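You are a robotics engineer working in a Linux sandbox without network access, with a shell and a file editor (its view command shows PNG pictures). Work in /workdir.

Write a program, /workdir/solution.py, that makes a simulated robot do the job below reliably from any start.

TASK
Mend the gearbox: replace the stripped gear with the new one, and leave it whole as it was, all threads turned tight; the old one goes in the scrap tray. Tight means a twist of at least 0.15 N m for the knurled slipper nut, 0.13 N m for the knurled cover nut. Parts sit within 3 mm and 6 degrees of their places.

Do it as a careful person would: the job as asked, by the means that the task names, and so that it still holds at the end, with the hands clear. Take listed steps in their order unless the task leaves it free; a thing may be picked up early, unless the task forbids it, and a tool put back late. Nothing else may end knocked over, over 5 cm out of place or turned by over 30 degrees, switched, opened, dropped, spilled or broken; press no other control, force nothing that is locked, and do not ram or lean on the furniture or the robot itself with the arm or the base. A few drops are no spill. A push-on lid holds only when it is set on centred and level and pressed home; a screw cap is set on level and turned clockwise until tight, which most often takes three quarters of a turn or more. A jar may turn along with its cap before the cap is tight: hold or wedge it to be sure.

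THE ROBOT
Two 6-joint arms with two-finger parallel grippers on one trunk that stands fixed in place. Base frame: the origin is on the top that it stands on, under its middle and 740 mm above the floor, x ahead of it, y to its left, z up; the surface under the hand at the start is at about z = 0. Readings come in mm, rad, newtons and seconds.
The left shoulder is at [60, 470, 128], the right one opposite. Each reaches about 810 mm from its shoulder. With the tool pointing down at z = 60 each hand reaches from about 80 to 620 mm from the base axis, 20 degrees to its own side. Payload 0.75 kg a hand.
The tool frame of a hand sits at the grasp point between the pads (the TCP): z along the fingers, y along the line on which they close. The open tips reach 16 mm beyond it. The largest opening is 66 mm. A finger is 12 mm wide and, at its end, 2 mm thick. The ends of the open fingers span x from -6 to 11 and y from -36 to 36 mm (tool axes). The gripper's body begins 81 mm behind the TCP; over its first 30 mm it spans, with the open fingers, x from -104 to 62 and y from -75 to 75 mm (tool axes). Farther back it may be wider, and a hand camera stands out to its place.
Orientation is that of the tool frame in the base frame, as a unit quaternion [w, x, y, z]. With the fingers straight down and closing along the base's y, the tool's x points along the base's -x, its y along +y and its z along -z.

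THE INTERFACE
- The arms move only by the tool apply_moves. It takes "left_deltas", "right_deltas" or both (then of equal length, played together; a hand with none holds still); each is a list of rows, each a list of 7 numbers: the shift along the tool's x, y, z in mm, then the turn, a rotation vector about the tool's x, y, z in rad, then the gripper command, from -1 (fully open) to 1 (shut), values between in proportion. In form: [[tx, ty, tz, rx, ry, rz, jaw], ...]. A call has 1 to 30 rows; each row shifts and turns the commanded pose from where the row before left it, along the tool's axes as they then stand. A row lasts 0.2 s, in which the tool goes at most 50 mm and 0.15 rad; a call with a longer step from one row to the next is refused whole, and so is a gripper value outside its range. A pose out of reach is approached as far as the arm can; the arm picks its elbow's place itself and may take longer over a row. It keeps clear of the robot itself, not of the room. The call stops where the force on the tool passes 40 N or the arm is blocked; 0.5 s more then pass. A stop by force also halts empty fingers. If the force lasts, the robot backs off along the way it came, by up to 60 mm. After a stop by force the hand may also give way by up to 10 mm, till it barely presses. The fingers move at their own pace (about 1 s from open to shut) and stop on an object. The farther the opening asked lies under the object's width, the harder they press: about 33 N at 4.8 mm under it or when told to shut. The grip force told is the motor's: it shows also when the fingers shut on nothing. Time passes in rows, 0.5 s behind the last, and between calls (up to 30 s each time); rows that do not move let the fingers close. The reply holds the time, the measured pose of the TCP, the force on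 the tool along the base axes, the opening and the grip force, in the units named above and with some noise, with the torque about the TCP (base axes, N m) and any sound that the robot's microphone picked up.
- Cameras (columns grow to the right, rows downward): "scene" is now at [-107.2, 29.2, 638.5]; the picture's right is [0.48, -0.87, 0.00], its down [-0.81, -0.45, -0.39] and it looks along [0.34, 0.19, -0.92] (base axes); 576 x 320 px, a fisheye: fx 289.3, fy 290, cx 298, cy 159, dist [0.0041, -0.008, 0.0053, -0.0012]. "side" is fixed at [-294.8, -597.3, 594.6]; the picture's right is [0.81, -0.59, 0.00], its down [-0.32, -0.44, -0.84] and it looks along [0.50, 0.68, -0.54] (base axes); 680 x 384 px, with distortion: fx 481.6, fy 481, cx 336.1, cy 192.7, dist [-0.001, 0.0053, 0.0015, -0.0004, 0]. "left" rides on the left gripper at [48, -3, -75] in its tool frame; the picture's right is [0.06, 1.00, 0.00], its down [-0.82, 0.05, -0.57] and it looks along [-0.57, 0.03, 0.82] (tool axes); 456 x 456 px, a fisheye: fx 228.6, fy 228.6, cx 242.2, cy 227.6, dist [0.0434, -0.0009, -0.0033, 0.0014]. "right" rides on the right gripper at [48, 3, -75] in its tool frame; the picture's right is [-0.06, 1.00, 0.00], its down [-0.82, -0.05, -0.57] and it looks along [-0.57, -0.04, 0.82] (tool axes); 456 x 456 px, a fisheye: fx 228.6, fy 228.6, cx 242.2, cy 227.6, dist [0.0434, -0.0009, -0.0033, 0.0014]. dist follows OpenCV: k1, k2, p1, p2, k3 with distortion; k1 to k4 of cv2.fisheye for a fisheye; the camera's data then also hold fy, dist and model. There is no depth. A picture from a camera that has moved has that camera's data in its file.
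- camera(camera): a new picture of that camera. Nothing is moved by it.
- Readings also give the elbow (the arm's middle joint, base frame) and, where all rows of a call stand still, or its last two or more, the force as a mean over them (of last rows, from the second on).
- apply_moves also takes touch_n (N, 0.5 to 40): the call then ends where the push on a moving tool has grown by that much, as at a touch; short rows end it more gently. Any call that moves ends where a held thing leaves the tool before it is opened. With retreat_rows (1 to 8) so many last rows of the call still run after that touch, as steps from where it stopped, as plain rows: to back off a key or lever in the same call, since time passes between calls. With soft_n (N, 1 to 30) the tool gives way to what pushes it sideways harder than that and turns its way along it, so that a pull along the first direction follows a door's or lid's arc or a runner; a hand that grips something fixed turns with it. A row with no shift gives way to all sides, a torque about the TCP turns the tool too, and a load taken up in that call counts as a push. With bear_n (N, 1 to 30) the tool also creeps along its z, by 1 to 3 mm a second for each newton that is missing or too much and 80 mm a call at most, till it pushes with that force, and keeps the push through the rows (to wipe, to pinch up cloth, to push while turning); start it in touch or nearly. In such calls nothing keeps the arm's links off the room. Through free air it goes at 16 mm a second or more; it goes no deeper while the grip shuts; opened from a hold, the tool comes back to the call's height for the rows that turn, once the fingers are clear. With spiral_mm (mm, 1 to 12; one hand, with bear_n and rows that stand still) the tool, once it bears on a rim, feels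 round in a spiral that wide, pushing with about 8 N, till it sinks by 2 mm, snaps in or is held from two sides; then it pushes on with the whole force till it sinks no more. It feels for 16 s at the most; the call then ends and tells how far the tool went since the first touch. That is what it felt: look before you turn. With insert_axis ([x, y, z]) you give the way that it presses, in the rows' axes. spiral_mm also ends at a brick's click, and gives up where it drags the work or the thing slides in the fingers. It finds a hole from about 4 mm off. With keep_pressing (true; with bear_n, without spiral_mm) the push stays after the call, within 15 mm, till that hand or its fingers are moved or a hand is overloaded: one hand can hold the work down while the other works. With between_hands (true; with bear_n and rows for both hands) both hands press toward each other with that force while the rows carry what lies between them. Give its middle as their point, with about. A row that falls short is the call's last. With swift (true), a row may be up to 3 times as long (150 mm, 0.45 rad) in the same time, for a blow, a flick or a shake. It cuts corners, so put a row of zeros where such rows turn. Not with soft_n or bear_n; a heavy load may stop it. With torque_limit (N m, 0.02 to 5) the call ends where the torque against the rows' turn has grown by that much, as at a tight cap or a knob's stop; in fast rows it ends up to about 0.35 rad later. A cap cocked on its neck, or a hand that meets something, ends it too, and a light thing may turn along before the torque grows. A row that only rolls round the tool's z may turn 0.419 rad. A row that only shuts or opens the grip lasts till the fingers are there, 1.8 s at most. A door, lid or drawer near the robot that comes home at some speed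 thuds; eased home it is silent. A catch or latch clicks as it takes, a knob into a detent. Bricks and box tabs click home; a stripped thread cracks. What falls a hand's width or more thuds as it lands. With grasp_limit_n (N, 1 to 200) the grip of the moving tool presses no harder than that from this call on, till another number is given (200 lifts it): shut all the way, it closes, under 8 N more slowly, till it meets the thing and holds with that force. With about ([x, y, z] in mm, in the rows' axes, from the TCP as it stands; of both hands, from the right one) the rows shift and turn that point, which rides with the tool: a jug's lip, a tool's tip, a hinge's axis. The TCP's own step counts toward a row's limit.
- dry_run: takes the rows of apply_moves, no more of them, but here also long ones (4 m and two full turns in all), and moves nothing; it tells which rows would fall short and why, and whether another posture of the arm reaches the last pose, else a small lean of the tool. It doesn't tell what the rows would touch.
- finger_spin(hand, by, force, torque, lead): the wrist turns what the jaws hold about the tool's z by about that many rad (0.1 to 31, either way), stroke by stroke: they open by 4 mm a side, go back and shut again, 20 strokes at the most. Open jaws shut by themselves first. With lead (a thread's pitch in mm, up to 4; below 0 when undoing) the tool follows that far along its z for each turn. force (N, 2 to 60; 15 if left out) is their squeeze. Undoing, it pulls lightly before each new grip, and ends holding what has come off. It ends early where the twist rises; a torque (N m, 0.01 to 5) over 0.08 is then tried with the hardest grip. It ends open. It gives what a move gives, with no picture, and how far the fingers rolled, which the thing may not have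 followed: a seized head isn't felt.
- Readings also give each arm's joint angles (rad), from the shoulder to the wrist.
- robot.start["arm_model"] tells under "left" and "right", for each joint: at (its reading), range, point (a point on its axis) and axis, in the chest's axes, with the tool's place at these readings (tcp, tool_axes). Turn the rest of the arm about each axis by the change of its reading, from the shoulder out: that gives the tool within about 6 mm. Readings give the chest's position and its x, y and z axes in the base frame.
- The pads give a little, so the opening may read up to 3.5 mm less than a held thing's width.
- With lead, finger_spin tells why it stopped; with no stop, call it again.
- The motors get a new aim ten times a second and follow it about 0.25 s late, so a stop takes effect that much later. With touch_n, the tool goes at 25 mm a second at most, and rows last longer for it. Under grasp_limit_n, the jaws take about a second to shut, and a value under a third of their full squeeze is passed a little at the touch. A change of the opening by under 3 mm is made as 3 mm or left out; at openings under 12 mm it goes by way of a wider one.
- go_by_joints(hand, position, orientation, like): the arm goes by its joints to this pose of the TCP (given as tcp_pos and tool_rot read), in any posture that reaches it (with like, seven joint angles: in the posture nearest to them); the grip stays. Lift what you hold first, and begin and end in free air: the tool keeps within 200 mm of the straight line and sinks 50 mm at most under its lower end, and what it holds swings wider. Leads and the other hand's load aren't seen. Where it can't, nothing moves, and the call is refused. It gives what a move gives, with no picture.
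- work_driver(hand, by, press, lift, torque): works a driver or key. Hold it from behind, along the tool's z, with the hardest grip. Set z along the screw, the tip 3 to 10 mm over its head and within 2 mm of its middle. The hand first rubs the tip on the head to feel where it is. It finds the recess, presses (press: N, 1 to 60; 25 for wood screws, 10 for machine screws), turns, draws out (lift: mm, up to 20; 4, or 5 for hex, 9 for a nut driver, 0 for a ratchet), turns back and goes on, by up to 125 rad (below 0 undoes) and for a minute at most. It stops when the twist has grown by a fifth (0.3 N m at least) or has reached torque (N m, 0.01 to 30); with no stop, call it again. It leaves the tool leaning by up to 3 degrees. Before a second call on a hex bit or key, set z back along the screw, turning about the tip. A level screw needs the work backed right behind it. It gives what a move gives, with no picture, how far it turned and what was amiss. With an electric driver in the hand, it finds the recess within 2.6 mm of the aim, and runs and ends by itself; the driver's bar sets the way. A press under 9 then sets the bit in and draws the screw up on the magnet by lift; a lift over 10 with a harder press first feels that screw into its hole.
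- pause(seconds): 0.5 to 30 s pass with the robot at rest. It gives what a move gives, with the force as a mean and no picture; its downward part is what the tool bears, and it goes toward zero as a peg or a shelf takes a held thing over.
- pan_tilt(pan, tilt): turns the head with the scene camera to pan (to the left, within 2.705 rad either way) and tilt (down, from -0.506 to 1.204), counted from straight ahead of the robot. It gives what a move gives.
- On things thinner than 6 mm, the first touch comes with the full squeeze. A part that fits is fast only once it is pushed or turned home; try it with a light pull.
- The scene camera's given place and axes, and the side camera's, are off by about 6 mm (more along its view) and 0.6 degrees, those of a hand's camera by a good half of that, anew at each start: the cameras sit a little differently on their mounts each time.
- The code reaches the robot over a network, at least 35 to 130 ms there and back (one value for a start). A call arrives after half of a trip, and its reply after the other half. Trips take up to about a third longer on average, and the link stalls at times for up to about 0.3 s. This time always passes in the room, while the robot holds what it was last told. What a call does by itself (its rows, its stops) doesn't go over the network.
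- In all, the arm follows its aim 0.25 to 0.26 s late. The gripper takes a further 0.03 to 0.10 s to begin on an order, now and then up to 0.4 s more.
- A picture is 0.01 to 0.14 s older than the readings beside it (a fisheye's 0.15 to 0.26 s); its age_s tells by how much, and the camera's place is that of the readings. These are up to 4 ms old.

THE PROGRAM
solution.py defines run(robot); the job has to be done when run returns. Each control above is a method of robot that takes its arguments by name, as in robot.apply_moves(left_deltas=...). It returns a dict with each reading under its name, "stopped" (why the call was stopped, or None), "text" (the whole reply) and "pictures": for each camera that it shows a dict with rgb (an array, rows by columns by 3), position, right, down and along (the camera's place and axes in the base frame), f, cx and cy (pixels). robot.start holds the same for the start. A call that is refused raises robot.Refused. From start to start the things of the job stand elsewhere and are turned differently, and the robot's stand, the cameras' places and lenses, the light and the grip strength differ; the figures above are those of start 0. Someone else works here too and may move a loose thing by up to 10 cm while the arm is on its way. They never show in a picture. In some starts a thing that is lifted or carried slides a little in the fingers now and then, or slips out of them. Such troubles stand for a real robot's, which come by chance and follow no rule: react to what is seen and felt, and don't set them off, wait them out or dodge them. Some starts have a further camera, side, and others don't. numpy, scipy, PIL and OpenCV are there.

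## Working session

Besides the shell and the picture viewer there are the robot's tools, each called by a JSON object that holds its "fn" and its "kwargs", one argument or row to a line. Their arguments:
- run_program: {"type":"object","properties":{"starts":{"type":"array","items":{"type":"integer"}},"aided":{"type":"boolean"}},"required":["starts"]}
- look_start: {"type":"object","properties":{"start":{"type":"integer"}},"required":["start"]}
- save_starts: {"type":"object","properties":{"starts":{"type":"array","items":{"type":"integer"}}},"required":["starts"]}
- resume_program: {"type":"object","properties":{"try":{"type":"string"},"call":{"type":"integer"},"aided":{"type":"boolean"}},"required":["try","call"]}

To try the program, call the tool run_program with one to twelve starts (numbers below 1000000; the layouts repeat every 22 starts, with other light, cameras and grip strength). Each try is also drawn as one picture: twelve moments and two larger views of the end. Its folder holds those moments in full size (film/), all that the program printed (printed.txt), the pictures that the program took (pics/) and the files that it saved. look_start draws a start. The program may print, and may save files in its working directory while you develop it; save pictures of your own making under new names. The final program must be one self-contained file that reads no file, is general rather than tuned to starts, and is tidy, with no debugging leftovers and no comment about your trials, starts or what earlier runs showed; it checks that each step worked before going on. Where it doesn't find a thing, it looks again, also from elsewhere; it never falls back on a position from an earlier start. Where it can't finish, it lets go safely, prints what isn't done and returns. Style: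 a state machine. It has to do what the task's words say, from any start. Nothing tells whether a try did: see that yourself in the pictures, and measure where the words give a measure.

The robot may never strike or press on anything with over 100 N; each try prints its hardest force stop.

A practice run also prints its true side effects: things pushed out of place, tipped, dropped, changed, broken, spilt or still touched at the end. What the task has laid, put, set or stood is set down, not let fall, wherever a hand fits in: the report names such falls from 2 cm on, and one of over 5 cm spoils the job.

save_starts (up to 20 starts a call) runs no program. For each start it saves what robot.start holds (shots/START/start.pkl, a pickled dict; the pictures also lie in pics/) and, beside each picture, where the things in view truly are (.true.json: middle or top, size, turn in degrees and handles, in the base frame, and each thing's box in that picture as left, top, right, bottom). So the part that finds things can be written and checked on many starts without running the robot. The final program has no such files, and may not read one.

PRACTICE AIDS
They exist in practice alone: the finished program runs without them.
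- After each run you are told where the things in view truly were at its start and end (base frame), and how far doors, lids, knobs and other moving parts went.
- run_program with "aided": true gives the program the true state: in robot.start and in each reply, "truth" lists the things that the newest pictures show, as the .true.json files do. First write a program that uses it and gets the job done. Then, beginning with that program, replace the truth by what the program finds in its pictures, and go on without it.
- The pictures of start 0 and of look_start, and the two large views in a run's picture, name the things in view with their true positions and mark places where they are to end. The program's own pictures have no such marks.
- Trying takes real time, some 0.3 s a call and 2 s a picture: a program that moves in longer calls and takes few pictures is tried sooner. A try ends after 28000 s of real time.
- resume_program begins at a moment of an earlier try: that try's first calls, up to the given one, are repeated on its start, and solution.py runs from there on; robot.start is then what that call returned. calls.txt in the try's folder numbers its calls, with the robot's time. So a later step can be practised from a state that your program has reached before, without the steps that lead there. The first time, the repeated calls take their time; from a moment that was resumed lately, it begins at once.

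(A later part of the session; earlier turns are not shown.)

```bash
cd /workdir/dev; ps aux | grep python | head; wc -l src/*; cat build.sh; cat src/70_job.py
```

```text
agent    11142  0.0  0.0   4320  2636 ?        S    23:11   0:00 grep python
   99 src/10_math.py
  275 src/20_arm.py
  376 src/30_vision.py
  130 src/40_models.py
   85 src/50_survey.py
  253 src/60_plan.py
  598 src/70_job.py
 1816 total
#!/bin/bash
# build.sh extra files...
cd /workdir/dev; cat src/*.py "$@" > /workdir/solution.py


# ---------------------------------------------------------------- the job

HEAD_POSES = [(0, 1.1), (0.45, 1.1), (-0.45, 1.1), (0, 0.85)]
SIDE_VIEWS = [(150, 0.6, 0), (110, -0.9, 0)]        # height, yaw toward the arm's own side, lean
GEARBOX_VIEWS = [(200, -1.2, 0), (175, 0, 0.25), (175, 1.2, 0), (175, 2.3, 0), (168, 0.5, -0.25), (168, -0.6, 0)]
WORK_HEIGHT = 100.0     # the gearbox is fitted about a point this high, where its place matters
RUNNING_GRIP = 20
FIRM_TWIST = 0.25
MOST_FAILURES, MOST_STEPS = 4, 200


class Job:
    """The state machine. Each state is a method that gives the name of the next."""

    def __init__(self, robot):
        self.robot = robot
        self.arms = [Arm(robot, side) for side in ('left', 'right')]
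        self.parts = make_parts()
        self.old_gear, self.new_gear = self.parts[-2:]
        self.new_gear.where = 'lost'
        self.bench = Bench(self.arms, self.parts)
        self.scene_bias = None      # what the scene camera's places are off by
        self.arm = self.part = self.goal = self.trouble = None
        self.failures, self.doubts = Counter(), Counter()

    def run(self, state='survey'):
        for _ in range(MOST_STEPS):
            if state is None:
                return
            try:
                state = getattr(self, state)()
            except (Trouble, self.robot.Refused) as trouble:
                print(f'{state.replace("_", " ")} ({self.part.name if self.part else "all"}): {trouble}')
                self.trouble, step = trouble, (state, self.part, self.part and round(self.part.rise))
                self.failures[step] += 1
                state = 'give_up' if self.failures[step] > MOST_FAILURES else 'recover'
        self.give_up()

    # -- moving about

    def use(self, arm):
        """Work with this arm; the other gets out of its way."""
        if self.arm not in (None, arm):
            self.travel(self.arm.rest)
        self.arm = arm
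        return arm

    def held_part(self):
        return next((part for part in self.parts if part.where == 'held'), None)

    def travel(self, target):
        part = self.held_part()
        height = TRAVEL_HEIGHT if part is None else max(TRAVEL_HEIGHT, part.clear + part.pinch[0] + 3)
        self.arm.follow(self.bench.route(self.arm, target, height, part))

    def rise(self, by):
        """Straight up and slowly, from where the hand may be touching something."""
        self.arm.move(self.arm.at_height(self.arm.pose.p[2] + by), step=5, free=False)

    # -- looking

    def in_the_way(self, but=None):
        """What may hide a thing from the hand's camera."""
        things = self.bench.mounted(but) + [(FITTINGS, self.bench.places['gearbox'])] + self.bench.tall()
        part = self.held_part()
        return things + ([(part.model, self.arm.pose * part.held)] if part not in (None, but) else [])

    def doubt(self, what, times):
        """Whether to act on a doubt: only the first few times that it comes up with the present part and goal."""
        self.doubts[what, self.part, self.goal] += 1
        return self.doubts[what, self.part, self.goal] <= times

    def overview(self):
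        """The large things as the scene camera sees them, from the first head pose that shows them all."""
        models = {**THINGS, 'gearbox': self.bench.gearbox_model()}
        for pan, tilt in HEAD_POSES:
            self.robot.pan_tilt(pan=pan, tilt=tilt)
            time.sleep(0.3)
            try:
                return find_things(Shot(self.robot.camera(camera='scene')['pictures']['scene']), models)
            except Trouble as trouble:
                self.trouble = trouble
        raise self.trouble

    def sight_gearbox(self, shot, part=None):
        """Note where the gearbox stands, by its case and a part on it. After a look round, a poor view is let pass."""
        box = self.bench.places['gearbox']
        on_it = placed(part.model, part.x, part.seat + part.rise) if part and not part.askew else []
        guesses = turns(Pose.upright(*box.p[:2], WORK_HEIGHT, box.yaw), 8, 2)
        fit = locate(shot, placed(CASE + on_it, 0, -WORK_HEIGHT), guesses, 20,
                     [4, 4, 0.3, 0.3 * DEG, 0.3 * DEG, 2 * DEG], self.in_the_way(on_it and part))
        if fit.share >= 0.4 and fit.good >= 15:
            self.bench.places['gearbox'] = Pose.upright(*(fit.pose.p - UP * WORK_HEIGHT), fit.pose.yaw)
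        elif self.doubt('gearbox', 1):
            raise Moved('the gearbox is not where it was')

    def sight_tray(self, shot):
        fit = locate(shot, TRAY, turns(self.bench.places['tray'], 6, 2), 20,
                     [5, 5, 1, 0.3 * DEG, 0.3 * DEG, 3 * DEG], self.in_the_way())
        if fit.share >= 0.5 and fit.good >= 15:
            self.bench.places['tray'] = Pose.upright(*fit.pose.p[:2], 0, fit.pose.yaw)
        elif self.doubt('tray', 1):
            raise Moved('the tray is not where it was')

    def match_loose(self, shot, part, guess, shift):
        """The best fit of the part within the shift of a pose. The disc may lie on the plate's hub or not."""
        others = self.in_the_way() + [(CASE, self.bench.places['gearbox'])]
        spread = [4, 4, part.radius ** 2 / 1000, 0.002, 0.002, 0.002 if part.round else 0.06]
        guesses = [guess]
        if part is self.parts[6]:
            floor, ray = self.bench.support(guess.p)[1], shot.camera.p - guess.p
            guesses = [guess.shifted(ray * (z - guess.p[2]) / ray[2]) for z in (floor, floor + PLATE_HUB)]
        fits = [locate(shot, part.model, turns(at, 0 if part.round else 9, 3), shift, spread, others) for at in guesses]
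        return max(fits, key=lambda fit: fit.good - 2 * fit.strain)

    def sight_loose(self, part, shift):
        fit = self.match_loose(self.arm.look(), part, part.pose, shift)
        if not (part.shows_in(fit, 0.55) or shift < 5 and fit.share > 0.4):
            part.where = 'lost'
            raise Trouble('it is not where it was')
        part.pose = Pose.upright(*fit.pose.p[:2], fit.guess.p[2], fit.pose.yaw)

    def sight_held(self, shot, part):
        """Note how the part sits in the fingers now. One that has tipped or slid down is askew."""
        self.check_grip(part)
        hand = self.arm.pose
        guesses, spread = [hand * part.held], [2, 2, 0.1, 0.02, 0.02, 0.002]
        if not part.round:
            guesses = [turned for slid, swing in product((0, 4), angles(15, 2.5))
                       for turned in turns(hand * Pose((0, 0, slid), rot((0, swing, 0))) * part.held, 6, 2)]
            spread = [2, 2, 1.5, 0.04, 0.04, 0.04]
        fit = locate(shot, part.model, guesses, 4, spread)
        if fit.share < 0.45:
            part.askew |= self.doubt('hold', 2)
            return
        seen = hand.inv() * part.levelled(fit.pose)
        if part.round and self.goal == 'gearbox' and (seen.p - part.held.p)[0] > 0.8:
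            part.askew |= self.doubt('slide', 2)
        part.held, part.askew = seen, part.askew or fit.pose.tilt > 5 * DEG

    def seen_rise(self, shot, part):
        """How far over its seat the part shows on the gearbox, or None if it doesn't."""
        others, spread = self.in_the_way(part), [0.7, 0.7, 2, 0.01, 0.01, 0.01]
        fits = [Fit(shot, part.model, self.bench.mount(part, part.seat + rise), spread, others, (3, 2, 2))
                for rise in (0, 3, 6, 10)]
        fit = max(fits, key=lambda fit: fit.good - (fit.count + fit.guess.p[2]) / 2)
        return fit.pose.p[2] - self.bench.mount(part, part.seat).p[2] if part.shows_in(fit, 0.55) else None

    # -- gripping

    def check_grip(self, part):
        if abs(self.arm.gap - part.width) > 3.5:
            raise Trouble(f'the fingers are {self.arm.gap:.0f} mm apart on it')

    def grasp(self, part, target, force=FULL_GRIP):
        """Lower the open fingers round the part and shut them; round a flat one they go down till they touch.

        Gives how much higher than expected the part was felt.
        """
        arm, felt = self.arm, 0.0
        lies_flat = part.where == 'loose' and part.pose.p[2] < self.bench.support(part.pose.p)[1] + 5
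        by_feel = part.pinch[0] <= part.ledge and (part.ledge or lies_flat)
        if by_feel:
            target = target.shifted(UP * (part.ledge - part.pinch[0] + 3))
        arm.move(target, step=5)
        arm.centre(target, 0.9)
        if by_feel:
            self.feel_down()
            felt = arm.pose.p[2] - target.p[2] + 3
        arm.shut(force)
        self.check_grip(part)
        return felt

    def feel_down(self):
        """Lower the hand until it, or what it holds, rests on something."""
        for _ in range(4):
            if self.arm.press(5) < (4 if self.arm.borne > 8 else 1.2):
                return

    def take_hold(self, part, at, target):
        """Grasp the part that stands at a pose, and note how it sits in the fingers."""
        felt = self.grasp(part, target)
        part.held, part.where = self.arm.pose.inv() * at.shifted(UP * felt), 'held'

    def on_mount(self, part, grip, turn=0.0):
        """The fingertips' pose on the mounted part."""
        return part.grasp(self.bench.mount(part), self.bench.places['gearbox'].yaw + grip.yaw + turn, grip.lean)

    def approach(self, part, grip, turn=0.0):
        """Bring the open fingers just over the mounted part, by sight."""
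        arm = self.use(grip.arm)
        arm.open(part.opening)
        self.travel(self.on_mount(part, grip, turn).shifted(UP * (part.clear - part.seat - part.rise)))
        self.sight_gearbox(arm.look(), part)
        arm.move(self.on_mount(part, grip, turn).shifted(UP * 12), step=8)
        self.sight_gearbox(arm.look(), part)

    def lift_off(self, part):
        """Draw the held part up until it is clear of the gearbox."""
        self.rise(part.clear - self.foot(part))
        if self.foot(part) < part.clear - 7:
            part.where = 'mounted'
            raise Trouble('it is held fast')
        self.sight_held(self.arm.look(), part)

    def foot(self, part):
        """The height of the held part's foot over the table."""
        return (self.arm.pose * part.held).p[2] - self.bench.places['gearbox'].p[2]

    def comes_off(self, part):
        """Pull lightly at the nut in the fingers: does it follow, and go on following?"""
        free = self.arm.press(-7) < -1.5 and self.arm.press(-7) < -2.8
        self.check_grip(part)
        return free

    def turn_nut(self, part, angle, step=0.27, **options):
        """Turn the gripped nut along its thread. Near the tip, bear on it so that it stays on. Gives the angle made."""
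        lead = part.thread.pitch / (2 * np.pi)
        rise = np.clip(part.rise + lead * angle, 0, part.free_rise) - np.clip(part.rise, 0, part.free_rise)
        near_tip = part.rise > part.free_rise - 2 * part.thread.pitch
        made = self.arm.turn(angle, self.bench.mount(part).p, step, rise, 4.0 if near_tip else 1.5, **options)
        part.rise = np.clip(part.rise + lead * made, 0, part.free_rise)
        return made

    def grip_anew(self, part, grip, turn, force):
        """Let go of the nut, turn the hand to the start of the next stroke and grip again."""
        arm = self.arm
        arm.open(part.opening)
        arm.turn(arm.turn_to(self.on_mount(part, grip, turn)), self.bench.mount(part).p, 0.38, free=True)
        self.sight_gearbox(arm.look(), part)
        self.grasp(part, self.on_mount(part, grip, turn), force)

    def pass_gate(self, part, gate):
        """Try the held part at the gate's offsets until it sinks through.

        A nut sinks by little, so the height of its gate is felt first, with the nut well off centre.
        """
        z = gate.z
        if part.thread:
            z = self.land(part, gate, *rot(UP * part.grip.yaw)[:2, 1] * 5, 0)
            z = z if abs(z - gate.z) < 2.5 else gate.z
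            self.rise(gate.z + 4 - self.foot(part))
        for offset in gate.offsets:
            if self.land(part, gate, *offset) < z - gate.sink:
                return
            self.rise(gate.z + 4 - self.foot(part))
        part.askew = True
        raise Trouble('it does not go on')

    def land(self, part, gate, x, y, twist):
        """Lower the held part on the gate at an offset. Gives the height that its foot gets down to."""
        if gate.loose:
            above = self.bench.mount(part, gate.z + 3) * Pose.upright(x, y, 0, twist)
            target = part.carried(above, self.bench.places['gearbox'].yaw + part.grip.yaw)
            self.arm.move(target, step=4)
            self.arm.centre(target, 0.6)
        else:
            self.slide(part, gate.z + 3)
            self.arm.turn(twist, self.bench.mount(part).p, 0.02)
        return self.push_down(part, gate.z - gate.sink - 3)

    def push_down(self, part, z):
        """Press the held part down softly till it stops or is under a height. Gives its foot's lowest height."""
        lowest = np.inf
        for presses in range(5):
            made = self.arm.press(min(7, self.foot(part) - part.seat - part.rise + 3))
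            lowest = min(lowest, self.foot(part))
            if presses and made < 1 or lowest < z:
                break
        self.check_grip(part)
        return lowest

    def slide(self, part, z):
        """Lower the held part along the shaft in stages, so that a snag is noticed early."""
        for _ in range(6):
            before = self.foot(part)
            by = min(14, before - z)
            if by < 2:
                return
            self.arm.move(self.arm.pose.shifted(-UP * by), step=4, free=False)
            if by > 6 and before - self.foot(part) < by / 3:
                part.askew = True
                raise Trouble('it sticks on the shaft')

    # -- the states

    def survey(self):
        """Find the large things, and calibrate each arm and its camera against them."""
        bench = self.bench
        for arm in self.arms:
            arm.move(arm.at_height(290), arm.at_height(290, Pose([arm.pose.p[0], *arm.rest.p[1:]], arm.rest.R)),
                     arm.rest)
        self.arm = None
        rough = self.overview()
        bench.places = dict(rough)
        survey = Survey(self.arms, {name: rough[name] for name in THINGS}, THINGS)
        for arm in self.arms:
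            self.use(arm)
            fingers = []
            for gap in (30, WIDEST):
                arm.open(gap)
                fingers.append((arm.look(), arm.gap))
            arm.mount = fit_fingers(fingers, arm.mount)
            own = max(('board', 'tray'), key=lambda name: arm.sign * rough[name].p[1])
            seen = 0
            for name, views in ((own, SIDE_VIEWS), ('gearbox', GEARBOX_VIEWS)):
                for z, yaw, lean in views:
                    self.travel(bench.viewpoint(arm, bench.places[name].p, z, arm.sign * yaw, lean))
                    seen += survey.add(arm, arm.look())
                    bench.places.update(survey.places)
            if seen < 5:
                raise Trouble(f'the {arm.side} camera shows too little')
        survey.refine()
        if survey.refine() > 0.6:
            raise Trouble('the views do not agree')
        self.scene_bias = np.mean([survey.places[name].p - rough[name].p for name in THINGS], 0)
        bench.places.update(survey.places, leaflet=rough['leaflet'].shifted(self.scene_bias))
        self.new_gear.pose = bench.places['board'].shifted(UP * BOARD_TOP)
        return 'decide'

    def look_round(self):
        """See with the scene camera where the large things stand now."""
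        self.travel(self.arm.rest)
        for name, pose in self.overview().items():
            pose, known = pose.shifted(self.scene_bias), self.bench.places[name]
            if length(pose.p - known.p) > 10 or abs(np.sin(pose.yaw - known.yaw)) > 0.1:
                self.bench.places[name] = pose
        return 'decide'

    def decide(self):
        """Choose the part that is next, where it has to go, and the step that brings it on."""
        old = self.old_gear
        missing = [part for part in self.parts[::-1] if part is not old
                   and (part.where != 'mounted' or part.askew or part.thread and not part.tight)]
        if old.where == 'mounted':
            part = self.held_part() or next(part for part in self.parts if part.where == 'mounted')
            self.goal = 'tray' if part is old else 'table'
        elif old.where != 'loose' or not self.bench.in_tray(old.pose):
            part, self.goal = old, 'tray'
        elif missing:
            part, self.goal = missing[0], 'gearbox'
        else:
            self.part = None
            return 'inspect'
        lost = [part for part in self.parts if part.where == 'lost']
        self.part = part = lost[0] if lost and part.where != 'held' else part
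        if part.where == 'lost':
            return 'find'
        if part.where == 'loose':
            return 'pick_up'
        if part.where == 'held':
            return 'put_on' if self.goal == 'gearbox' and not (part.onward or part.askew) else 'set_down'
        if self.goal == 'gearbox' and not part.askew:
            return 'screw_on'
        return 'unscrew' if part.thread else 'take_off'

    def unscrew(self):
        part = self.part
        part.grip, part.onward = self.bench.plan(part, 'table', self.arm)
        part.tight, grip = False, part.grip
        self.approach(part, grip, -grip.span)
        self.grasp(part, self.on_mount(part, grip, -grip.span))
        turned = self.turn_nut(part, grip.span)
        while part.rise < part.free_rise - 0.2 or not self.comes_off(part):
            if turned > 2 * np.pi * (part.thread.turns + 3):
                raise Trouble('it does not come off')
            self.grip_anew(part, grip, -grip.span, FULL_GRIP if turned < 3 else RUNNING_GRIP)
            turned += self.turn_nut(part, grip.span)
        self.arm.shut()
        part.held, part.where = part.grasp(Pose(), 0, grip.lean).inv(), 'held'
        self.lift_off(part)
        return 'decide'

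    def take_off(self):
        part = self.part
        part.grip, part.onward = self.bench.plan(part, 'tray' if self.goal == 'tray' else 'table', self.arm)
        self.approach(part, part.grip)
        self.take_hold(part, self.bench.mount(part), self.on_mount(part, part.grip))
        self.lift_off(part)
        return 'decide'

    def set_down(self):
        """Lay the held part in the tray or on a free spot of the table."""
        part, arm, bench, grip = self.part, self.arm, self.bench, self.part.grip
        scrap = self.goal == 'tray' and not part.onward
        spot = bench.in_the_tray() if scrap else bench.free_spot(part, [grip, part.onward or grip])
        yaw = spot and bench.table_yaw(part, spot, grip)
        if yaw is None:
            part.onward = None if part.onward else grip
            raise Trouble('there is no room for it')
        self.travel(part.carried(spot.shifted(UP * (130 if scrap else 25)), yaw))
        shot = arm.look()
        self.sight_held(shot, part)
        if scrap:
            self.sight_tray(shot)
            spot = bench.in_the_tray()
            arm.move(part.carried(spot.shifted(UP * 45), yaw))
        jutting = max(0, -part.held.inv().p[2])     # of the fingertips, below its foot
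        arm.move(part.carried(spot.shifted(UP * (jutting + (11 if part.askew else 6))), yaw), step=6)
        self.feel_down()
        at = arm.pose * part.held
        if at.p[2] > spot.p[2] + jutting + 7 and not part.askew:
            bench.shunned.append(spot)
            raise Trouble('something lies under it')
        arm.open(part.opening)
        part.where, part.pose, part.askew = 'loose', Pose.upright(*at.p[:2], spot.p[2], at.yaw), False
        self.rise(28)
        self.sight_loose(part, 9)
        return 'decide'

    def find(self):
        """Look for a lost part on the gearbox and round the place where it was last, from several sides."""
        part, bench, last = self.part, self.bench, self.part.pose.p
        arms = sorted(self.arms, key=lambda arm: length(last - arm.shoulder))
        for arm, yaw in product(arms, (0, 1.6, -1.6)):
            self.use(arm).open(WIDEST)
            back = rot(UP * (arm.bearing(last) + yaw))[:, 0] * 45
            try:
                self.travel(bench.viewpoint(arm, last - back, 150, yaw))
            except Trouble:
                continue
            shot = arm.look()
            if length((last - bench.mount(part).p)[:2]) < 40:
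                self.sight_gearbox(shot)
                rise = self.seen_rise(shot, part)
                if rise is not None:
                    part.where, part.askew = 'mounted', rise > 2 and not part.thread
                    part.rise = part.free_rise if part.thread else rise * part.askew
                    return 'decide'
            fits = [self.match_loose(shot, part, guess, 3) for guess in self.candidates(shot, part, last)]
            fits = [fit for fit in fits if part.shows_in(fit, 0.62) and not bench.taken(fit.pose.p)]
            if fits:
                pose = max(fits, key=lambda fit: fit.good).pose
                part.where, part.askew = 'loose', False
                part.pose = Pose.upright(*pose.p, pose.yaw)
                return 'decide'
        raise Moved('it is nowhere to be seen')

    def candidates(self, shot, part, near):
        """Poses round a point at which the picture has edges like the part's."""
        guesses = [Pose.upright(x, y, self.bench.support((x, y))[1])
                   for x, y in near[:2] + np.mgrid[-120:121:40, -120:121:40].reshape(2, -1).T]
        if not part.round:
            guesses = [turned for guess in guesses for turned in turns(guess, 180, 10)]
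        found = search(shot, part.model, guesses, 20, 2.5, self.in_the_way(), count=10)
        return [part.pose] + [Pose([*pose.p[:2], self.bench.support(pose.p)[1]], pose.R) for pose in found]

    def pick_up(self):
        part = self.part
        part.grip, part.onward = self.bench.plan(part, self.goal, self.arm)
        arm, lean = self.use(part.grip.arm), part.grip.lean
        yaw = self.bench.table_yaw(part, part.pose, part.grip)

        def target():
            return part.grasp(part.pose, yaw if part.round else part.pose.yaw + part.grip.yaw, lean)
        arm.open(part.opening)
        self.travel(target().shifted(UP * 45))
        self.sight_loose(part, 12)
        arm.move(target().shifted(UP * 14), step=7)
        self.sight_loose(part, 3)
        self.take_hold(part, part.pose, target())
        self.rise(22)
        self.sight_held(arm.look(), part)
        return 'decide'

    def put_on(self):
        part, arm, bench, grip = self.part, self.arm, self.bench, self.part.grip

        def above(z):
            return part.carried(bench.mount(part, z), bench.places['gearbox'].yaw + grip.yaw)
        part.rise = part.free_rise
        self.travel(above(part.clear))
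        for z in (None, part.gates[0].z + 9):
            if z:
                arm.move(above(z), step=5)
            shot = arm.look()
            self.sight_held(shot, part)
            self.sight_gearbox(shot, self.parts[1] if part.x else None)
            if part.askew:
                raise Trouble('it sits askew in the fingers')
        for gate in part.gates:
            self.pass_gate(part, gate)
        if part.thread:
            self.turn_nut(part, -grip.span)
        else:
            self.slide(part, part.seat + 3)
            if self.push_down(part, part.seat) > part.seat + 3:
                part.askew = True
                raise Trouble('it does not go down to its seat')
        part.where = 'mounted'
        if part.thread:
            return 'screw_on'
        arm.open(part.opening)
        self.rise(part.pinch[1] + 10)
        shot = arm.look()
        self.sight_gearbox(shot)
        self.check_seated(shot, part)
        return 'decide'

    def check_seated(self, shot, part):
        rise = self.seen_rise(shot, part)
        if rise is not None and rise > (3.5 if part.thread else 7.5):
            part.askew, part.rise = True, rise
            raise Trouble(f'it sits {rise:.0f} mm too high')

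    def screw_on(self):
        """Run the nut down with a light grip, and tighten it with the full one."""
        part = self.part
        if self.arm.jaw < 1:
            part.grip = self.bench.plan(part, 'table', self.arm)[0]
            self.approach(part, part.grip)
        grip, arm, turned = part.grip, self.arm, 0.0
        while not part.tight:
            if turned > 2 * np.pi * (part.thread.turns + 3):
                part.askew = True
                raise Trouble('it does not get tight')
            self.grip_anew(part, grip, 0, RUNNING_GRIP)
            turned -= self.turn_nut(part, -grip.span, torque_limit=0.08)
            if arm.stalled or turned > 2 * np.pi * (part.thread.turns + 0.5):
                part.tight = self.tighten(part)
                turned += 1
        arm.open(part.opening)
        part.rise = 0.0
        self.rise(20)
        shot = arm.look()
        self.sight_gearbox(shot)
        self.check_seated(shot, part)
        return 'decide'

    def tighten(self, part):
        """Turn the nut on in short strokes till it is firm or the fingers slip round it. Tells whether it is tight."""
        best, loaded = 0.0, 0
        for _ in range(3):
            self.grip_anew(part, part.grip, 0, FULL_GRIP)
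            twists = [0.0, 0.0]
            for twist in self.arm.wring(0.65, self.bench.mount(part).p):
                twists.append(twist)
                best = max(best, np.mean(twists[-3:]))
                loaded += best > 0.1
                if best > FIRM_TWIST:
                    return True
                if self.arm.gap < part.width - 2:
                    break
            if not 0 < loaded < 20:
                break
        return loaded >= 20 and best > part.thread.tight

    def inspect(self):
        """See that the old gear still lies in the tray."""
        self.part, bench = self.old_gear, self.bench
        arm = self.use(min(self.arms, key=lambda arm: length(self.part.pose.p - arm.shoulder)))
        arm.open(WIDEST)
        self.travel(bench.viewpoint(arm, self.part.pose.p, 90))
        self.sight_tray(arm.look())
        self.sight_loose(self.part, 12)
        return 'finish' if bench.in_tray(self.part.pose) else 'decide'

    def finish(self):
        self.travel(self.arm.rest)
        print('The gear is replaced, both nuts are tight and the old gear lies in the scrap tray.')

    def recover(self):
        """Get the hand clear after a failed step, and note whether it still has its part."""
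        arm, part = self.arm, self.held_part()
        if self.scene_bias is None:
            return 'survey'
        if part:
            arm.shut()
            if abs(arm.gap - part.width) > 3.5:
                part.where, part.pose = 'lost', arm.pose * part.held
        if self.held_part():
            self.rise(max(0, part.clear - self.foot(part)))
        else:
            arm.open(self.part.opening if self.part else WIDEST)
            self.rise(max(0, TRAVEL_HEIGHT - arm.pose.p[2]))
        return 'look_round' if isinstance(self.trouble, Moved) else 'decide'

    def give_up(self):
        """Lay down what is held, take the hands away and tell what is left."""
        steps = [self.recover, lambda: self.held_part() and self.set_down(), lambda: self.travel(self.arm.rest)]
        self.part, self.goal = self.held_part() or self.part, 'table'
        for step in steps if self.scene_bias is not None else []:
            try:
                step()
            except (Trouble, self.robot.Refused) as trouble:
                print(trouble)
        old = self.old_gear
        if old.where != 'loose' or not self.bench.in_tray(old.pose):
            print('Not done: the stripped gear is not in the scrap tray.')
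        for part in self.parts:
            if part is not old and (part.where != 'mounted' or part.askew or part.thread and not part.tight):
                print(f'Not done: the {part.name} is not {"tight" if part.thread else "in place"}.')


def run(robot):
    Job(robot).run()
```

```bash
cd /workdir/dev; cat src/10_math.py src/20_arm.py src/40_models.py
```

```text
"""Replace the stripped gear of the gearbox with the new one.

The scene camera finds the things roughly. The hand cameras then calibrate the arms against them and
guide every grip. A state machine takes the parts off one by one, lays them on the table, swaps the
gear and builds the stack up again. Lengths are in mm, angles in rad.
"""
import time
from collections import Counter, namedtuple
from contextlib import suppress
from itertools import islice, product

import cv2
import numpy as np
from scipy.ndimage import gaussian_filter, gaussian_filter1d, map_coordinates
from scipy.optimize import least_squares
from scipy.spatial.transform import Rotation

UP = np.array([0.0, 0.0, 1.0])
DEG = np.pi / 180


class Trouble(Exception):
    """A step did not work."""


class Moved(Trouble):
    """One of the large things is not where it was."""


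# ---------------------------------------------------------------- geometry

def rot(vector):
    return cv2.Rodrigues(np.asarray(vector, float))[0]


def rotvec(matrix):
    return cv2.Rodrigues(np.ascontiguousarray(matrix))[0].ravel()


def wrap(angle):
    return (angle + np.pi) % (2 * np.pi) - np.pi


def nearest_rotation(matrix):
    u, _, vt = np.linalg.svd(matrix)
    return u @ vt


def length(vector):
    return float(np.linalg.norm(vector))


class Pose:
    """A rigid frame: origin p in mm, axes in the columns of R."""

    def __init__(self, p=(0, 0, 0), R=None):
        self.p = np.array(p, float)
        self.R = np.eye(3) if R is None else R

    @staticmethod
    def upright(x, y, z=0.0, yaw=0.0):
        return Pose((x, y, z), rot(UP * yaw))

    def __mul__(self, other):
        return Pose(self.p + self.R @ other.p, self.R @ other.R)

    def __call__(self, points):
        return np.asarray(points, float) @ self.R.T + self.p

    def inv(self):
        return Pose(-self.R.T @ self.p, self.R.T)

    def shifted(self, shift):
        return Pose(self.p + shift, self.R)

    def nudged(self, step):
        """Shifted by step[:3] and turned about its own origin by step[3:], in the outer axes."""
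        return Pose(self.p + step[:3], rot(step[3:]) @ self.R)

    def turned(self, angle, centre):
        """Turned about the upright through the centre."""
        turn = rot(UP * angle)
        return Pose(centre + turn @ (self.p - centre), turn @ self.R)

    def step_to(self, other):
        return np.r_[other.p - self.p, rotvec(other.R @ self.R.T)]

    @property
    def yaw(self):
        return np.arctan2(-self.R[0, 1], self.R[1, 1])

    @property
    def tilt(self):
        return np.arccos(min(1.0, abs(self.R[2, 2])))


def grip_axes(yaw, lean=0.0):
    """Tool axes with the fingers down, leaning about the level line on which they close."""
    return rot(UP * yaw) @ rot((0, lean, 0)) @ np.diag([-1.0, 1.0, -1.0])


# ---------------------------------------------------------------- the arms

JOINTS = [0, 1, 3, 4, 5, 6]
TIP = Pose((2.5, 0, 16))        # the middle between the fingertips, from the TCP
WRIST = Pose((-2.5, 0, -216))   # from the fingertips
WIDEST = 66.0
FULL_GRIP = 200
BASE_TURN_LIMIT = 1.33          # beyond it the arm would meet the trunk
WRIST_REACH = 596.0
CRANK = 11.3 * DEG


class Arm:
    """One arm. Its poses are those of the fingertips, corrected by the calibration."""

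    def __init__(self, robot, side):
        self.robot, self.side = robot, side
        model = robot.start['arm_model'][side]
        chest = np.array(robot.start['chest position'], float)
        self.home = np.array(model['at'])[JOINTS]
        self.range = np.array(model['range'])[JOINTS]
        self.axes = np.array(model['axis'])[JOINTS]
        self.axes /= np.linalg.norm(self.axes, axis=1)[:, None]
        self.pivots = np.array(model['point'])[JOINTS] + chest
        self.tool = Pose(model['tcp'] + chest, nearest_rotation(np.array(model['tool_axes']).T))
        self.shoulder = self.pivots[1]
        self.sign = np.sign(self.shoulder[1])
        self.offset = np.zeros(6)       # true joint angles less the read ones
        self.mount = None               # the camera's pose from the fingertips
        self.rest = Pose((290, self.sign * 385, 250), grip_axes(-self.sign * 0.35))
        self.jaw, self.stalled = -1.0, False
        self.read(robot.start)
        self.aim, self.sent = self.q.copy(), self.tcp

    # -- kinematics

    def chain(self, q):
        """The TCP's pose at joint angles q, and each joint's axis and pivot."""
        R, t = np.eye(3), np.zeros(3)
        axes, pivots = np.empty((6, 3)), np.empty((6, 3))
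        for i, turn in enumerate(q - self.home):
            axes[i], pivots[i] = R @ self.axes[i], R @ self.pivots[i] + t
            R = R @ rot(self.axes[i] * turn)
            t = pivots[i] - R @ self.pivots[i]
        return Pose(t, R) * self.tool, axes, pivots

    def jacobian(self, q, point=TIP):
        tcp, axes, pivots = self.chain(q)
        pose = tcp * point
        return pose, np.vstack([np.cross(axes, pose.p - pivots).T, axes.T])

    def pose_at(self, q):
        return self.chain(q + self.offset)[0] * TIP

    @property
    def pose(self):
        return self.pose_at(self.q)

    def links(self, q):
        """Points along the upper arm, which is cranked at the elbow, and along the forearm."""
        _, axes, (_, shoulder, elbow, _, wrist, _) = self.chain(q + self.offset)
        crank = shoulder + 0.98 * rot(-CRANK * axes[1]) @ (elbow - shoulder)
        return np.vstack([np.linspace(shoulder, crank, 20), np.linspace(elbow, wrist, 14)])

    def bearing(self, point):
        return np.arctan2(point[1] - self.shoulder[1], point[0] - self.shoulder[0])

    def roll(self, pose):
        """How far the hand is turned at the pose from pointing away from the shoulder."""
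        return wrap(pose.yaw - self.bearing(pose(WRIST.p)))

    def turn_to(self, target):
        """The turn about the upright from the hand's pose to the target, by the way that the wrist allows."""
        at = self.pose
        return self.roll(target) + self.bearing(target(WRIST.p)) - self.roll(at) - self.bearing(at(WRIST.p))

    def spare(self, pose):
        """How far inside the arm's reach the pose lies."""
        wrist = pose(WRIST.p)
        out = length((wrist - self.shoulder)[:2])
        base_turn = -self.sign * self.bearing(wrist) - self.offset[0]
        return min((BASE_TURN_LIMIT - base_turn) * out, WRIST_REACH - length(wrist - self.shoulder), out - 120)

    def solve(self, pose, seed=None):
        """Joint readings that put the fingertips at the pose, or None if it is out of reach."""
        if self.spare(pose) < -15:
            return None
        if seed is None:
            q = np.array([-self.sign * self.bearing(pose(WRIST.p)), 0.3, 1.1, 0, 1.7, 0])
            tcp, axes, _ = self.chain(q)
            q[5] = rotvec(pose.R @ tcp.R.T) @ axes[5]
        else:
            q = seed + self.offset
        for _ in range(40):
            at, J = self.jacobian(q)
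            step = np.linalg.lstsq(J, at.step_to(pose), rcond=None)[0]
            size = np.abs(step).max()
            q += step * min(1.0, 0.3 / (size + 1e-12))
            if size < 1e-5:
                q -= self.offset
                return q if self.within_range(q) else None
        return None

    def within_range(self, q):
        return np.all(q > self.range[:, 0] + 0.03) and np.all(q < self.range[:, 1] - 0.03)

    def read(self, reply):
        """Take in the readings; the TCP's pose refines the rounded joint angles."""
        self.reply = reply
        w, x, y, z = reply[self.side + '_tool_rot']
        self.tcp = Pose(reply[self.side + '_tcp_pos'], Rotation.from_quat([x, y, z, w]).as_matrix())
        q = np.array(reply[self.side + '_joint angles'])[JOINTS]
        at, J = self.jacobian(q, Pose())
        weight = 1 / np.array([0.12] * 3 + [0.001] * 3)
        system = np.vstack([J * weight[:, None], np.eye(6) / 0.0006])
        self.q = q + np.linalg.lstsq(system, np.r_[at.step_to(self.tcp) * weight, np.zeros(6)], rcond=None)[0]
        self.gap, self.borne = reply[self.side + '_finger_gap'], reply[self.side + '_force'][2]
        self.twist = -self.tcp.R[:, 2] @ reply[self.side + '_torque']      # counterclockwise from above

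    # -- motion

    def friction(self, q):
        """The middle and the half width of the band in which each joint rests behind its aim."""
        reach = np.linalg.norm((self.chain(q)[2][4] - self.shoulder)[:2]) / 400
        return np.array([0, -7.5 * reach, 0, 0, 0, 0]) / 1000, np.array([2, 10.5 * reach, 5.4, 1.7, 1.7, 2]) / 1000

    def send(self, aims, **options):
        """Play joint aims, a row each, or more where the step is long. False after a stop on torque."""
        rows, aim, longest = [], self.aim, 0.43 if options.get('swift') else 0.145
        for goal in aims:
            step = self.chain(aim)[0].step_to(self.chain(goal)[0])
            count = int(max(length(step[:3]) / 45, length(step[3:]) / longest)) + 1
            rows += [aim + (goal - aim) * (i + 1) / count for i in range(count)]
            aim = goal
        for first in range(0, len(rows), 30):
            deltas = []
            for aim in rows[first:first + 30]:
                tcp = self.chain(aim)[0]
                step = self.sent.inv() * tcp
                deltas.append([float(v) for v in (*step.p, *rotvec(step.R), self.jaw)])
                self.aim, self.sent = aim, tcp
            self.read(self.robot.apply_moves(**{self.side + '_deltas': deltas}, **options))
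            stopped = self.reply['stopped']
            if stopped:
                self.aim, self.sent = self.q.copy(), self.tcp
                if 'torque' not in stopped:
                    raise Trouble(stopped)
                return False
        return True

    def follow(self, path, free=True, lead=1.0, **options):
        """Run through joint readings, with the aim led by (a share of) the friction of each joint that moves.

        In free air, where the arm stops tells how far the command has drifted from our record of it.
        """
        steps = np.diff([self.q, *path], axis=0)
        aims, way, steady = [], np.zeros(6), np.zeros(6)
        for i, q in enumerate(path):
            ahead = steps[i:i + 3].sum(0)
            now = np.where(np.abs(ahead) > 3e-4, np.sign(ahead), way)
            steady = np.where(now * way < 0, -3, steady + 1)
            way = now
            sag, band = self.friction(q)
            band = band * lead
            aims.append(q + sag + way * band)
        aims += aims[-1:] * (3 if np.abs(steps.sum(0)).max() > 0.02 else 2)
        done = self.send(aims + [q + sag], **options)
        if done and free:
            lag = q + way * band - self.q
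            drift = np.where((steady > 0) & (way != 0), 0.75 * (lag - way * band), lag - np.clip(lag, -band, band))
            self.aim = self.aim - drift
            self.sent = self.chain(self.aim)[0]
        return done

    def track(self, poses, q):
        """Joint readings for the poses, each near the ones before and the first near q, if it is given."""
        path = []
        for pose in poses:
            q = self.solve(pose, q)
            if q is None:
                raise Trouble(f'the {self.side} hand cannot reach {np.round(pose.p)}')
            path.append(q)
        return path

    def line(self, targets, step, start=None):
        """Poses on the way through the targets; the wrist goes straight and the hand keeps its lean."""
        poses, at = [], start or self.pose
        for target in targets:
            first, last = at(WRIST.p), target(WRIST.p)
            turn = self.roll(target) + self.bearing(last) - self.roll(at) - self.bearing(first)
            tilt = rotvec(rot(-UP * turn) @ target.R @ at.R.T)
            count = int(max(length(target.p - at.p) / step, abs(turn) / 0.13, length(tilt) / 0.1)) + 1
            for share in np.arange(1, count + 1) / count:
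                axes = rot(UP * turn * share) @ rot(tilt * share) @ at.R
                poses.append(Pose(first + (last - first) * share, axes) * WRIST.inv())
            at = target
        return poses

    def swing(self, poses, first):
        """Joint readings that change evenly from the first ones, through those of the poses."""
        path = [first]
        for q in (self.track([pose], None)[0] for pose in poses):
            path += list(np.linspace(path[-1], q, int(np.abs(q - path[-1]).max() / 0.08) + 2)[1:])
        return path[1:]

    def move(self, *targets, step=30.0, free=True):
        self.follow(self.track(self.line(targets, step), self.q), free)

    def at_height(self, z, pose=None):
        """The pose at that height, or as high as the arm reaches there."""
        pose = pose or self.pose
        lowest = min(z, pose.p[2])
        while z > lowest and self.spare(Pose([*pose.p[:2], z], pose.R)) < 0:
            z -= 2
        return Pose([*pose.p[:2], z], pose.R)

    def centre(self, target, within, tries=6):
        """In free air, work off what is left of the way to the target, sparing the joints that stick most."""
        weight = 1 / np.array([within, within, 1.2, 0.02, 0.02, 0.02])
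        for _ in range(tries):
            at, J = self.jacobian(self.q + self.offset)
            miss = at.step_to(target)
            if length(miss[:3]) > 11:
                raise Trouble(f'something is in the way of the {self.side} hand')
            if length(miss[:2]) < within and abs(miss[2]) < 1.2 and length(miss[3:]) < 0.02:
                return
            system, stick = J * weight[:, None], np.array([0.1, 0.35, 0.15, 0.1, 0.1, 0.1])
            gains = np.linalg.norm(system, axis=0)
            for _ in range(2):
                step = np.linalg.solve(system.T @ system + np.diag((stick * gains) ** 2), system.T @ (miss * weight))
                stick = np.where(np.abs(step) * gains < 0.4, 1e3, stick)
            self.follow([self.q + step], lead=0.75)

    def press(self, depth):
        """Sink by the soft shoulder joint alone, which bears with a few newtons at most. Gives the way made."""
        at, J = self.jacobian(self.q + self.offset)
        step = np.eye(6)[1] * -depth / J[2, 1]
        self.follow([self.q + step * share for share in (1 / 3, 2 / 3, 1)], free=False)
        return at.p[2] - self.pose.p[2]

    def turn(self, angle, centre, step, rise=0.0, bear=0.0, free=False, **options):
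        """Turn the hand about the upright through the centre, aiming lower by `bear`. Gives the angle made."""
        at = self.pose
        step = min(step, max(0.135, 7 / length((at(WRIST.p) - centre)[:2])))
        count = int(abs(angle) / step) + 1
        shares = np.arange(1, count + 1) / count
        poses = [at.turned(angle * share, centre).shifted(UP * (rise * share - bear)) for share in shares]
        self.stalled = not self.follow(self.track(poses, self.q), free, swift=step > 0.135, **options)
        return -self.turn_to(at)

    def wring(self, angle, centre):
        """Turn clockwise about the upright through the centre in small steps. Yields the twist after each."""
        at = self.pose
        for q in self.track([at.turned(-turn, centre) for turn in np.arange(0.04, angle, 0.04)], self.q):
            self.send([q + self.friction(q)[0]])
            yield self.twist

    def open(self, gap):
        self.jaw = float(np.clip(1 - 2 * gap / WIDEST, -1, 1))
        self.send([self.aim])

    def shut(self, force=FULL_GRIP):
        self.jaw = 1.0
        self.send([self.aim], grasp_limit_n=force)

    def look(self):
        time.sleep(0.2)
        shot = Shot(self.robot.camera(camera=self.side)['pictures'][self.side])
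        if self.mount is None:
            self.mount = (self.tcp * TIP).inv() * shot.camera
        shot.camera = self.pose * self.mount
        shot.mask_hand(self.mount, self.gap)
        return shot


# ---------------------------------------------------------------- the things

STUD_X = 56.0       # the cover's stud, from the shaft along the gearbox
BOARD_TOP, TRAY_FLOOR, PLATE_HUB = 6.0, 4.0, 11.2

CASE = [
    Prism(rectangle(175.4, 101, x=-2.8), 3, 10, 'dark', 'outline', solid=False, rough=0.3),
    Prism(egg(0, 35.2, 55.2, 17.5), 59.5, 66, 'blue', 'outline'),
    Prism(circle(6.8, -51.5, count=16), 56, 77.7, 'light', 'top'),
    Prism(circle(4.2, -51.5, count=12), 56, 77.7, 'dark', 'top', solid=False),
    Prism(circle(33, -45), 8, 56),
    Prism(egg(-3, 24, 42, 22), 8, 60)]
SHAFT = Prism(circle(4, count=12), 66, 131)
FITTINGS = [SHAFT, Prism(circle(4, STUD_X, count=12), 66, 109), Prism(circle(9, 35, count=12), 66, 84)]
COVER = [Prism(egg(0, 32.9, STUD_X, 15.5), 0, 33, 'any', 'top'), Prism(circle(16.2), 33, 69),
         Prism(circle(14.5, count=24), 69, 72.2, 'any', 'top', rough=0.3)]
BOARD = [Prism(rectangle(181, 121), 2, 6, 'yellow', 'outline', solid=False)]
TRAY = [Prism(rectangle(148.6, 109.4, 14), 23, 24.5, 'red', 'far'),
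        Prism(rectangle(147, 106.8, 14), 3.8, 5, 'red', 'near', solid=False)]


def placed(model, x, z):
    """The model's pieces moved along x and up."""
    return [Prism((p.points + (x, 0), p.normals), p.foot + z, p.top + z, p.channel, p.rim, p.solid, p.rough)
            for p in model]


def bore(radius, top, channel='any', x=0.0):
    return Prism(circle(radius, x, count=18), 0, top, channel, 'top', solid=False)


THINGS = {
    'gearbox': (CASE + placed([Prism(egg(0, 33.4, STUD_X, 15.6), 0, 33, 'light', 'top'),
                               Prism(circle(14.6), 33, 72, 'light', 'top')], 0, 66)
                + placed([Prism(circle(9.5, count=24), 0, 13, 'blue', 'outline')], STUD_X, 99)),
    'board': BOARD, 'tray': TRAY}
LEAFLET = [Easel()]

Thread = namedtuple('Thread', 'pitch turns tight')      # turns: from tight till it lies loose on the tip

# A gate is where a part that is lowered may land on something instead of slipping over it: the height of its
# foot there, how far it must sink to be through, and the offsets (x, y, twist) at which to try.
Gate = namedtuple('Gate', 'z sink offsets loose')
SHIFTS = [(0, 0, 0)] * 2 + [(r * np.cos(a), r * np.sin(a), 0) for r, count in ((1.4, 6), (2.5, 8))
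                            for a in np.arange(count) * 2 * np.pi / count]
SHAFT_TIP = Gate(131, 4, SHIFTS, True)
PINION = Gate(84, 4, [(0, 0, a * DEG) for a in (0, 2.2, -2.2, 1.1, -1.1, 3.3)], False)
UNDER_KNOB = Gate(101, 4, SHIFTS, True)
STUD_HOLE = Gate(82, 4, [(x / 2, 0, y / STUD_X) for x, y, _ in SHIFTS], True)


class Part:
    """A part that comes off the gearbox: what it is, and what we know of where it is.

    Heights count from its foot. The fingers are `width` apart on it and cover `pinch`, from and to a height.
    `face` is the height of the rims that locate it best, `seat` that of its foot in the gearbox, and `ledge`
    that of a flange under the open fingers.
    """

    def __init__(self, name, model, width, pinch, face, seat, tint, x=0.0, gates=(SHAFT_TIP,), thread=None,
                 ledge=0.0, play=14):
        self.name, self.model, self.width, self.pinch, self.face = name, model, width, pinch, face
        self.opening = min(WIDEST, width + play)
        self.seat, self.tint, self.x, self.gates, self.thread, self.ledge = seat, tint, x, gates, thread, ledge
        self.radius = np.linalg.norm(model[0].points, axis=1).max()
        self.round = self.radius < 30
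        self.where = 'mounted'      # or 'held', 'loose' or 'lost'
        self.rise = 0.0             # over its seat, while mounted
        self.pose = None            # while loose; while lost, where it was last
        self.grip = self.held = None    # how the hand has it, and its pose from the fingertips
        self.onward = None          # the grip that takes it on, if it has to be laid down on its way
        self.tight = thread is not None
        self.askew = False          # it sits wrongly, so it has to be laid down and taken afresh

    @property
    def free_rise(self):
        return self.thread.pitch * self.thread.turns if self.thread else 0.0

    @property
    def clear(self):
        """The height of its foot at which it passes over the gearbox."""
        return 148.0 if self.x else 142.0

    def grasp(self, at, yaw, lean):
        """The fingertips' pose on the part standing at a pose. A nut is taken on the wrist's own axis."""
        low, high = self.pinch
        middle = at.p + UP * ((low + high) / 2 + 5 * abs(np.sin(lean)))
        return Pose(middle, grip_axes(yaw, lean)) * Pose((TIP.p[0] if self.thread else 1.0, 0, (high - low) / 2))

    def carried(self, to, yaw):
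        """The fingertips' pose that brings the held part to a pose; a round one keeps to the hand's yaw."""
        if not self.round:
            yaw = to.yaw - (Pose(R=grip_axes(0, self.grip.lean)) * self.held).yaw
        axes = grip_axes(yaw, self.grip.lean)
        return Pose(to.p - axes @ self.held.p, axes)

    def shows_in(self, fit, share):
        """Whether the fit has found enough of the part's rims, and its colour inside them."""
        return fit.share > share and fit.good >= 10 and fit.has_tint(self.model[0].channel, self.tint)

    def levelled(self, pose):
        return Pose.upright(*(pose(UP * self.face) - UP * self.face), pose.yaw)


def make_parts():
    """The parts in the order in which they come off, and last the new gear."""
    def gear(name, radius, rough, tint):
        model = [Prism(circle(radius, count=40), 0, 7.5, 'any', 'top', rough=rough),
                 Prism(circle(15.7, count=24), 7.5, 11.8, 'any', 'far'), bore(3.95, 11.8, 'dark')]
        return Part(name, model, 55, (-3.5, 7.5), 11, 74, tint, gates=(SHAFT_TIP, PINION))

    return [
        Part('cover nut', [Prism(circle(9.4, count=28), 3.2, 12.6, 'blue', 'outline', rough=0.15), bore(3, 13)],
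             19, (3, 13), 13, 99, (38, 86, 177), STUD_X, [Gate(109, 2, SHIFTS, True)], Thread(1.0, 6.0, 0.13), play=10),
        Part('cover', COVER + [bore(2.95, 33, 'dark', STUD_X)],
             32.3, (52, 70), 33, 66, (160, 155, 152), 0, (UNDER_KNOB, STUD_HOLE)),
        Part('slipper nut', [Prism(circle(11, count=28), 3.2, 10.7, 'red', 'outline', rough=0.15), bore(4, 11)],
             21.8, (0, 11), 11, 121, (238, 34, 27), 0, [Gate(131, 1.7, SHIFTS, True)], Thread(1.25, 5.8, 0.15), play=10),
        Part('collar', [Prism(circle(10.2, count=28), 2.6, 6.2, 'yellow', 'outline'), bore(4.15, 7)],
             19, (-0.5, 7), 7, 114, (205, 148, 44)),
        Part('spring', [Prism(circle(6.75, count=32), 3.5, 12, 'green', 'outline', rough=0.4)],
             13.8, (2.5, 12), 11.5, 101, (45, 130, 50)),
        Part('pressure plate', [Prism(circle(19), 0, 3.1, 'any', 'top'),
                                Prism(circle(9.2, count=24), 3.1, PLATE_HUB, 'any', 'far'), bore(4.05, 11)],
             18.6, (3.1, 11), 7, 90, (180, 175, 175), ledge=3.1),
        Part('friction disc', [Prism(circle(20.35), 0.6, 3.8, 'red', 'outline'), bore(4.15, 4)],
             39.5, (-3, 4), 4, 86, (205, 88, 54), play=8),
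        gear('stripped gear', 26.6, 1.6, (200, 160, 100)), gear('new gear', 27.7, 1.0, (240, 235, 225))]
```

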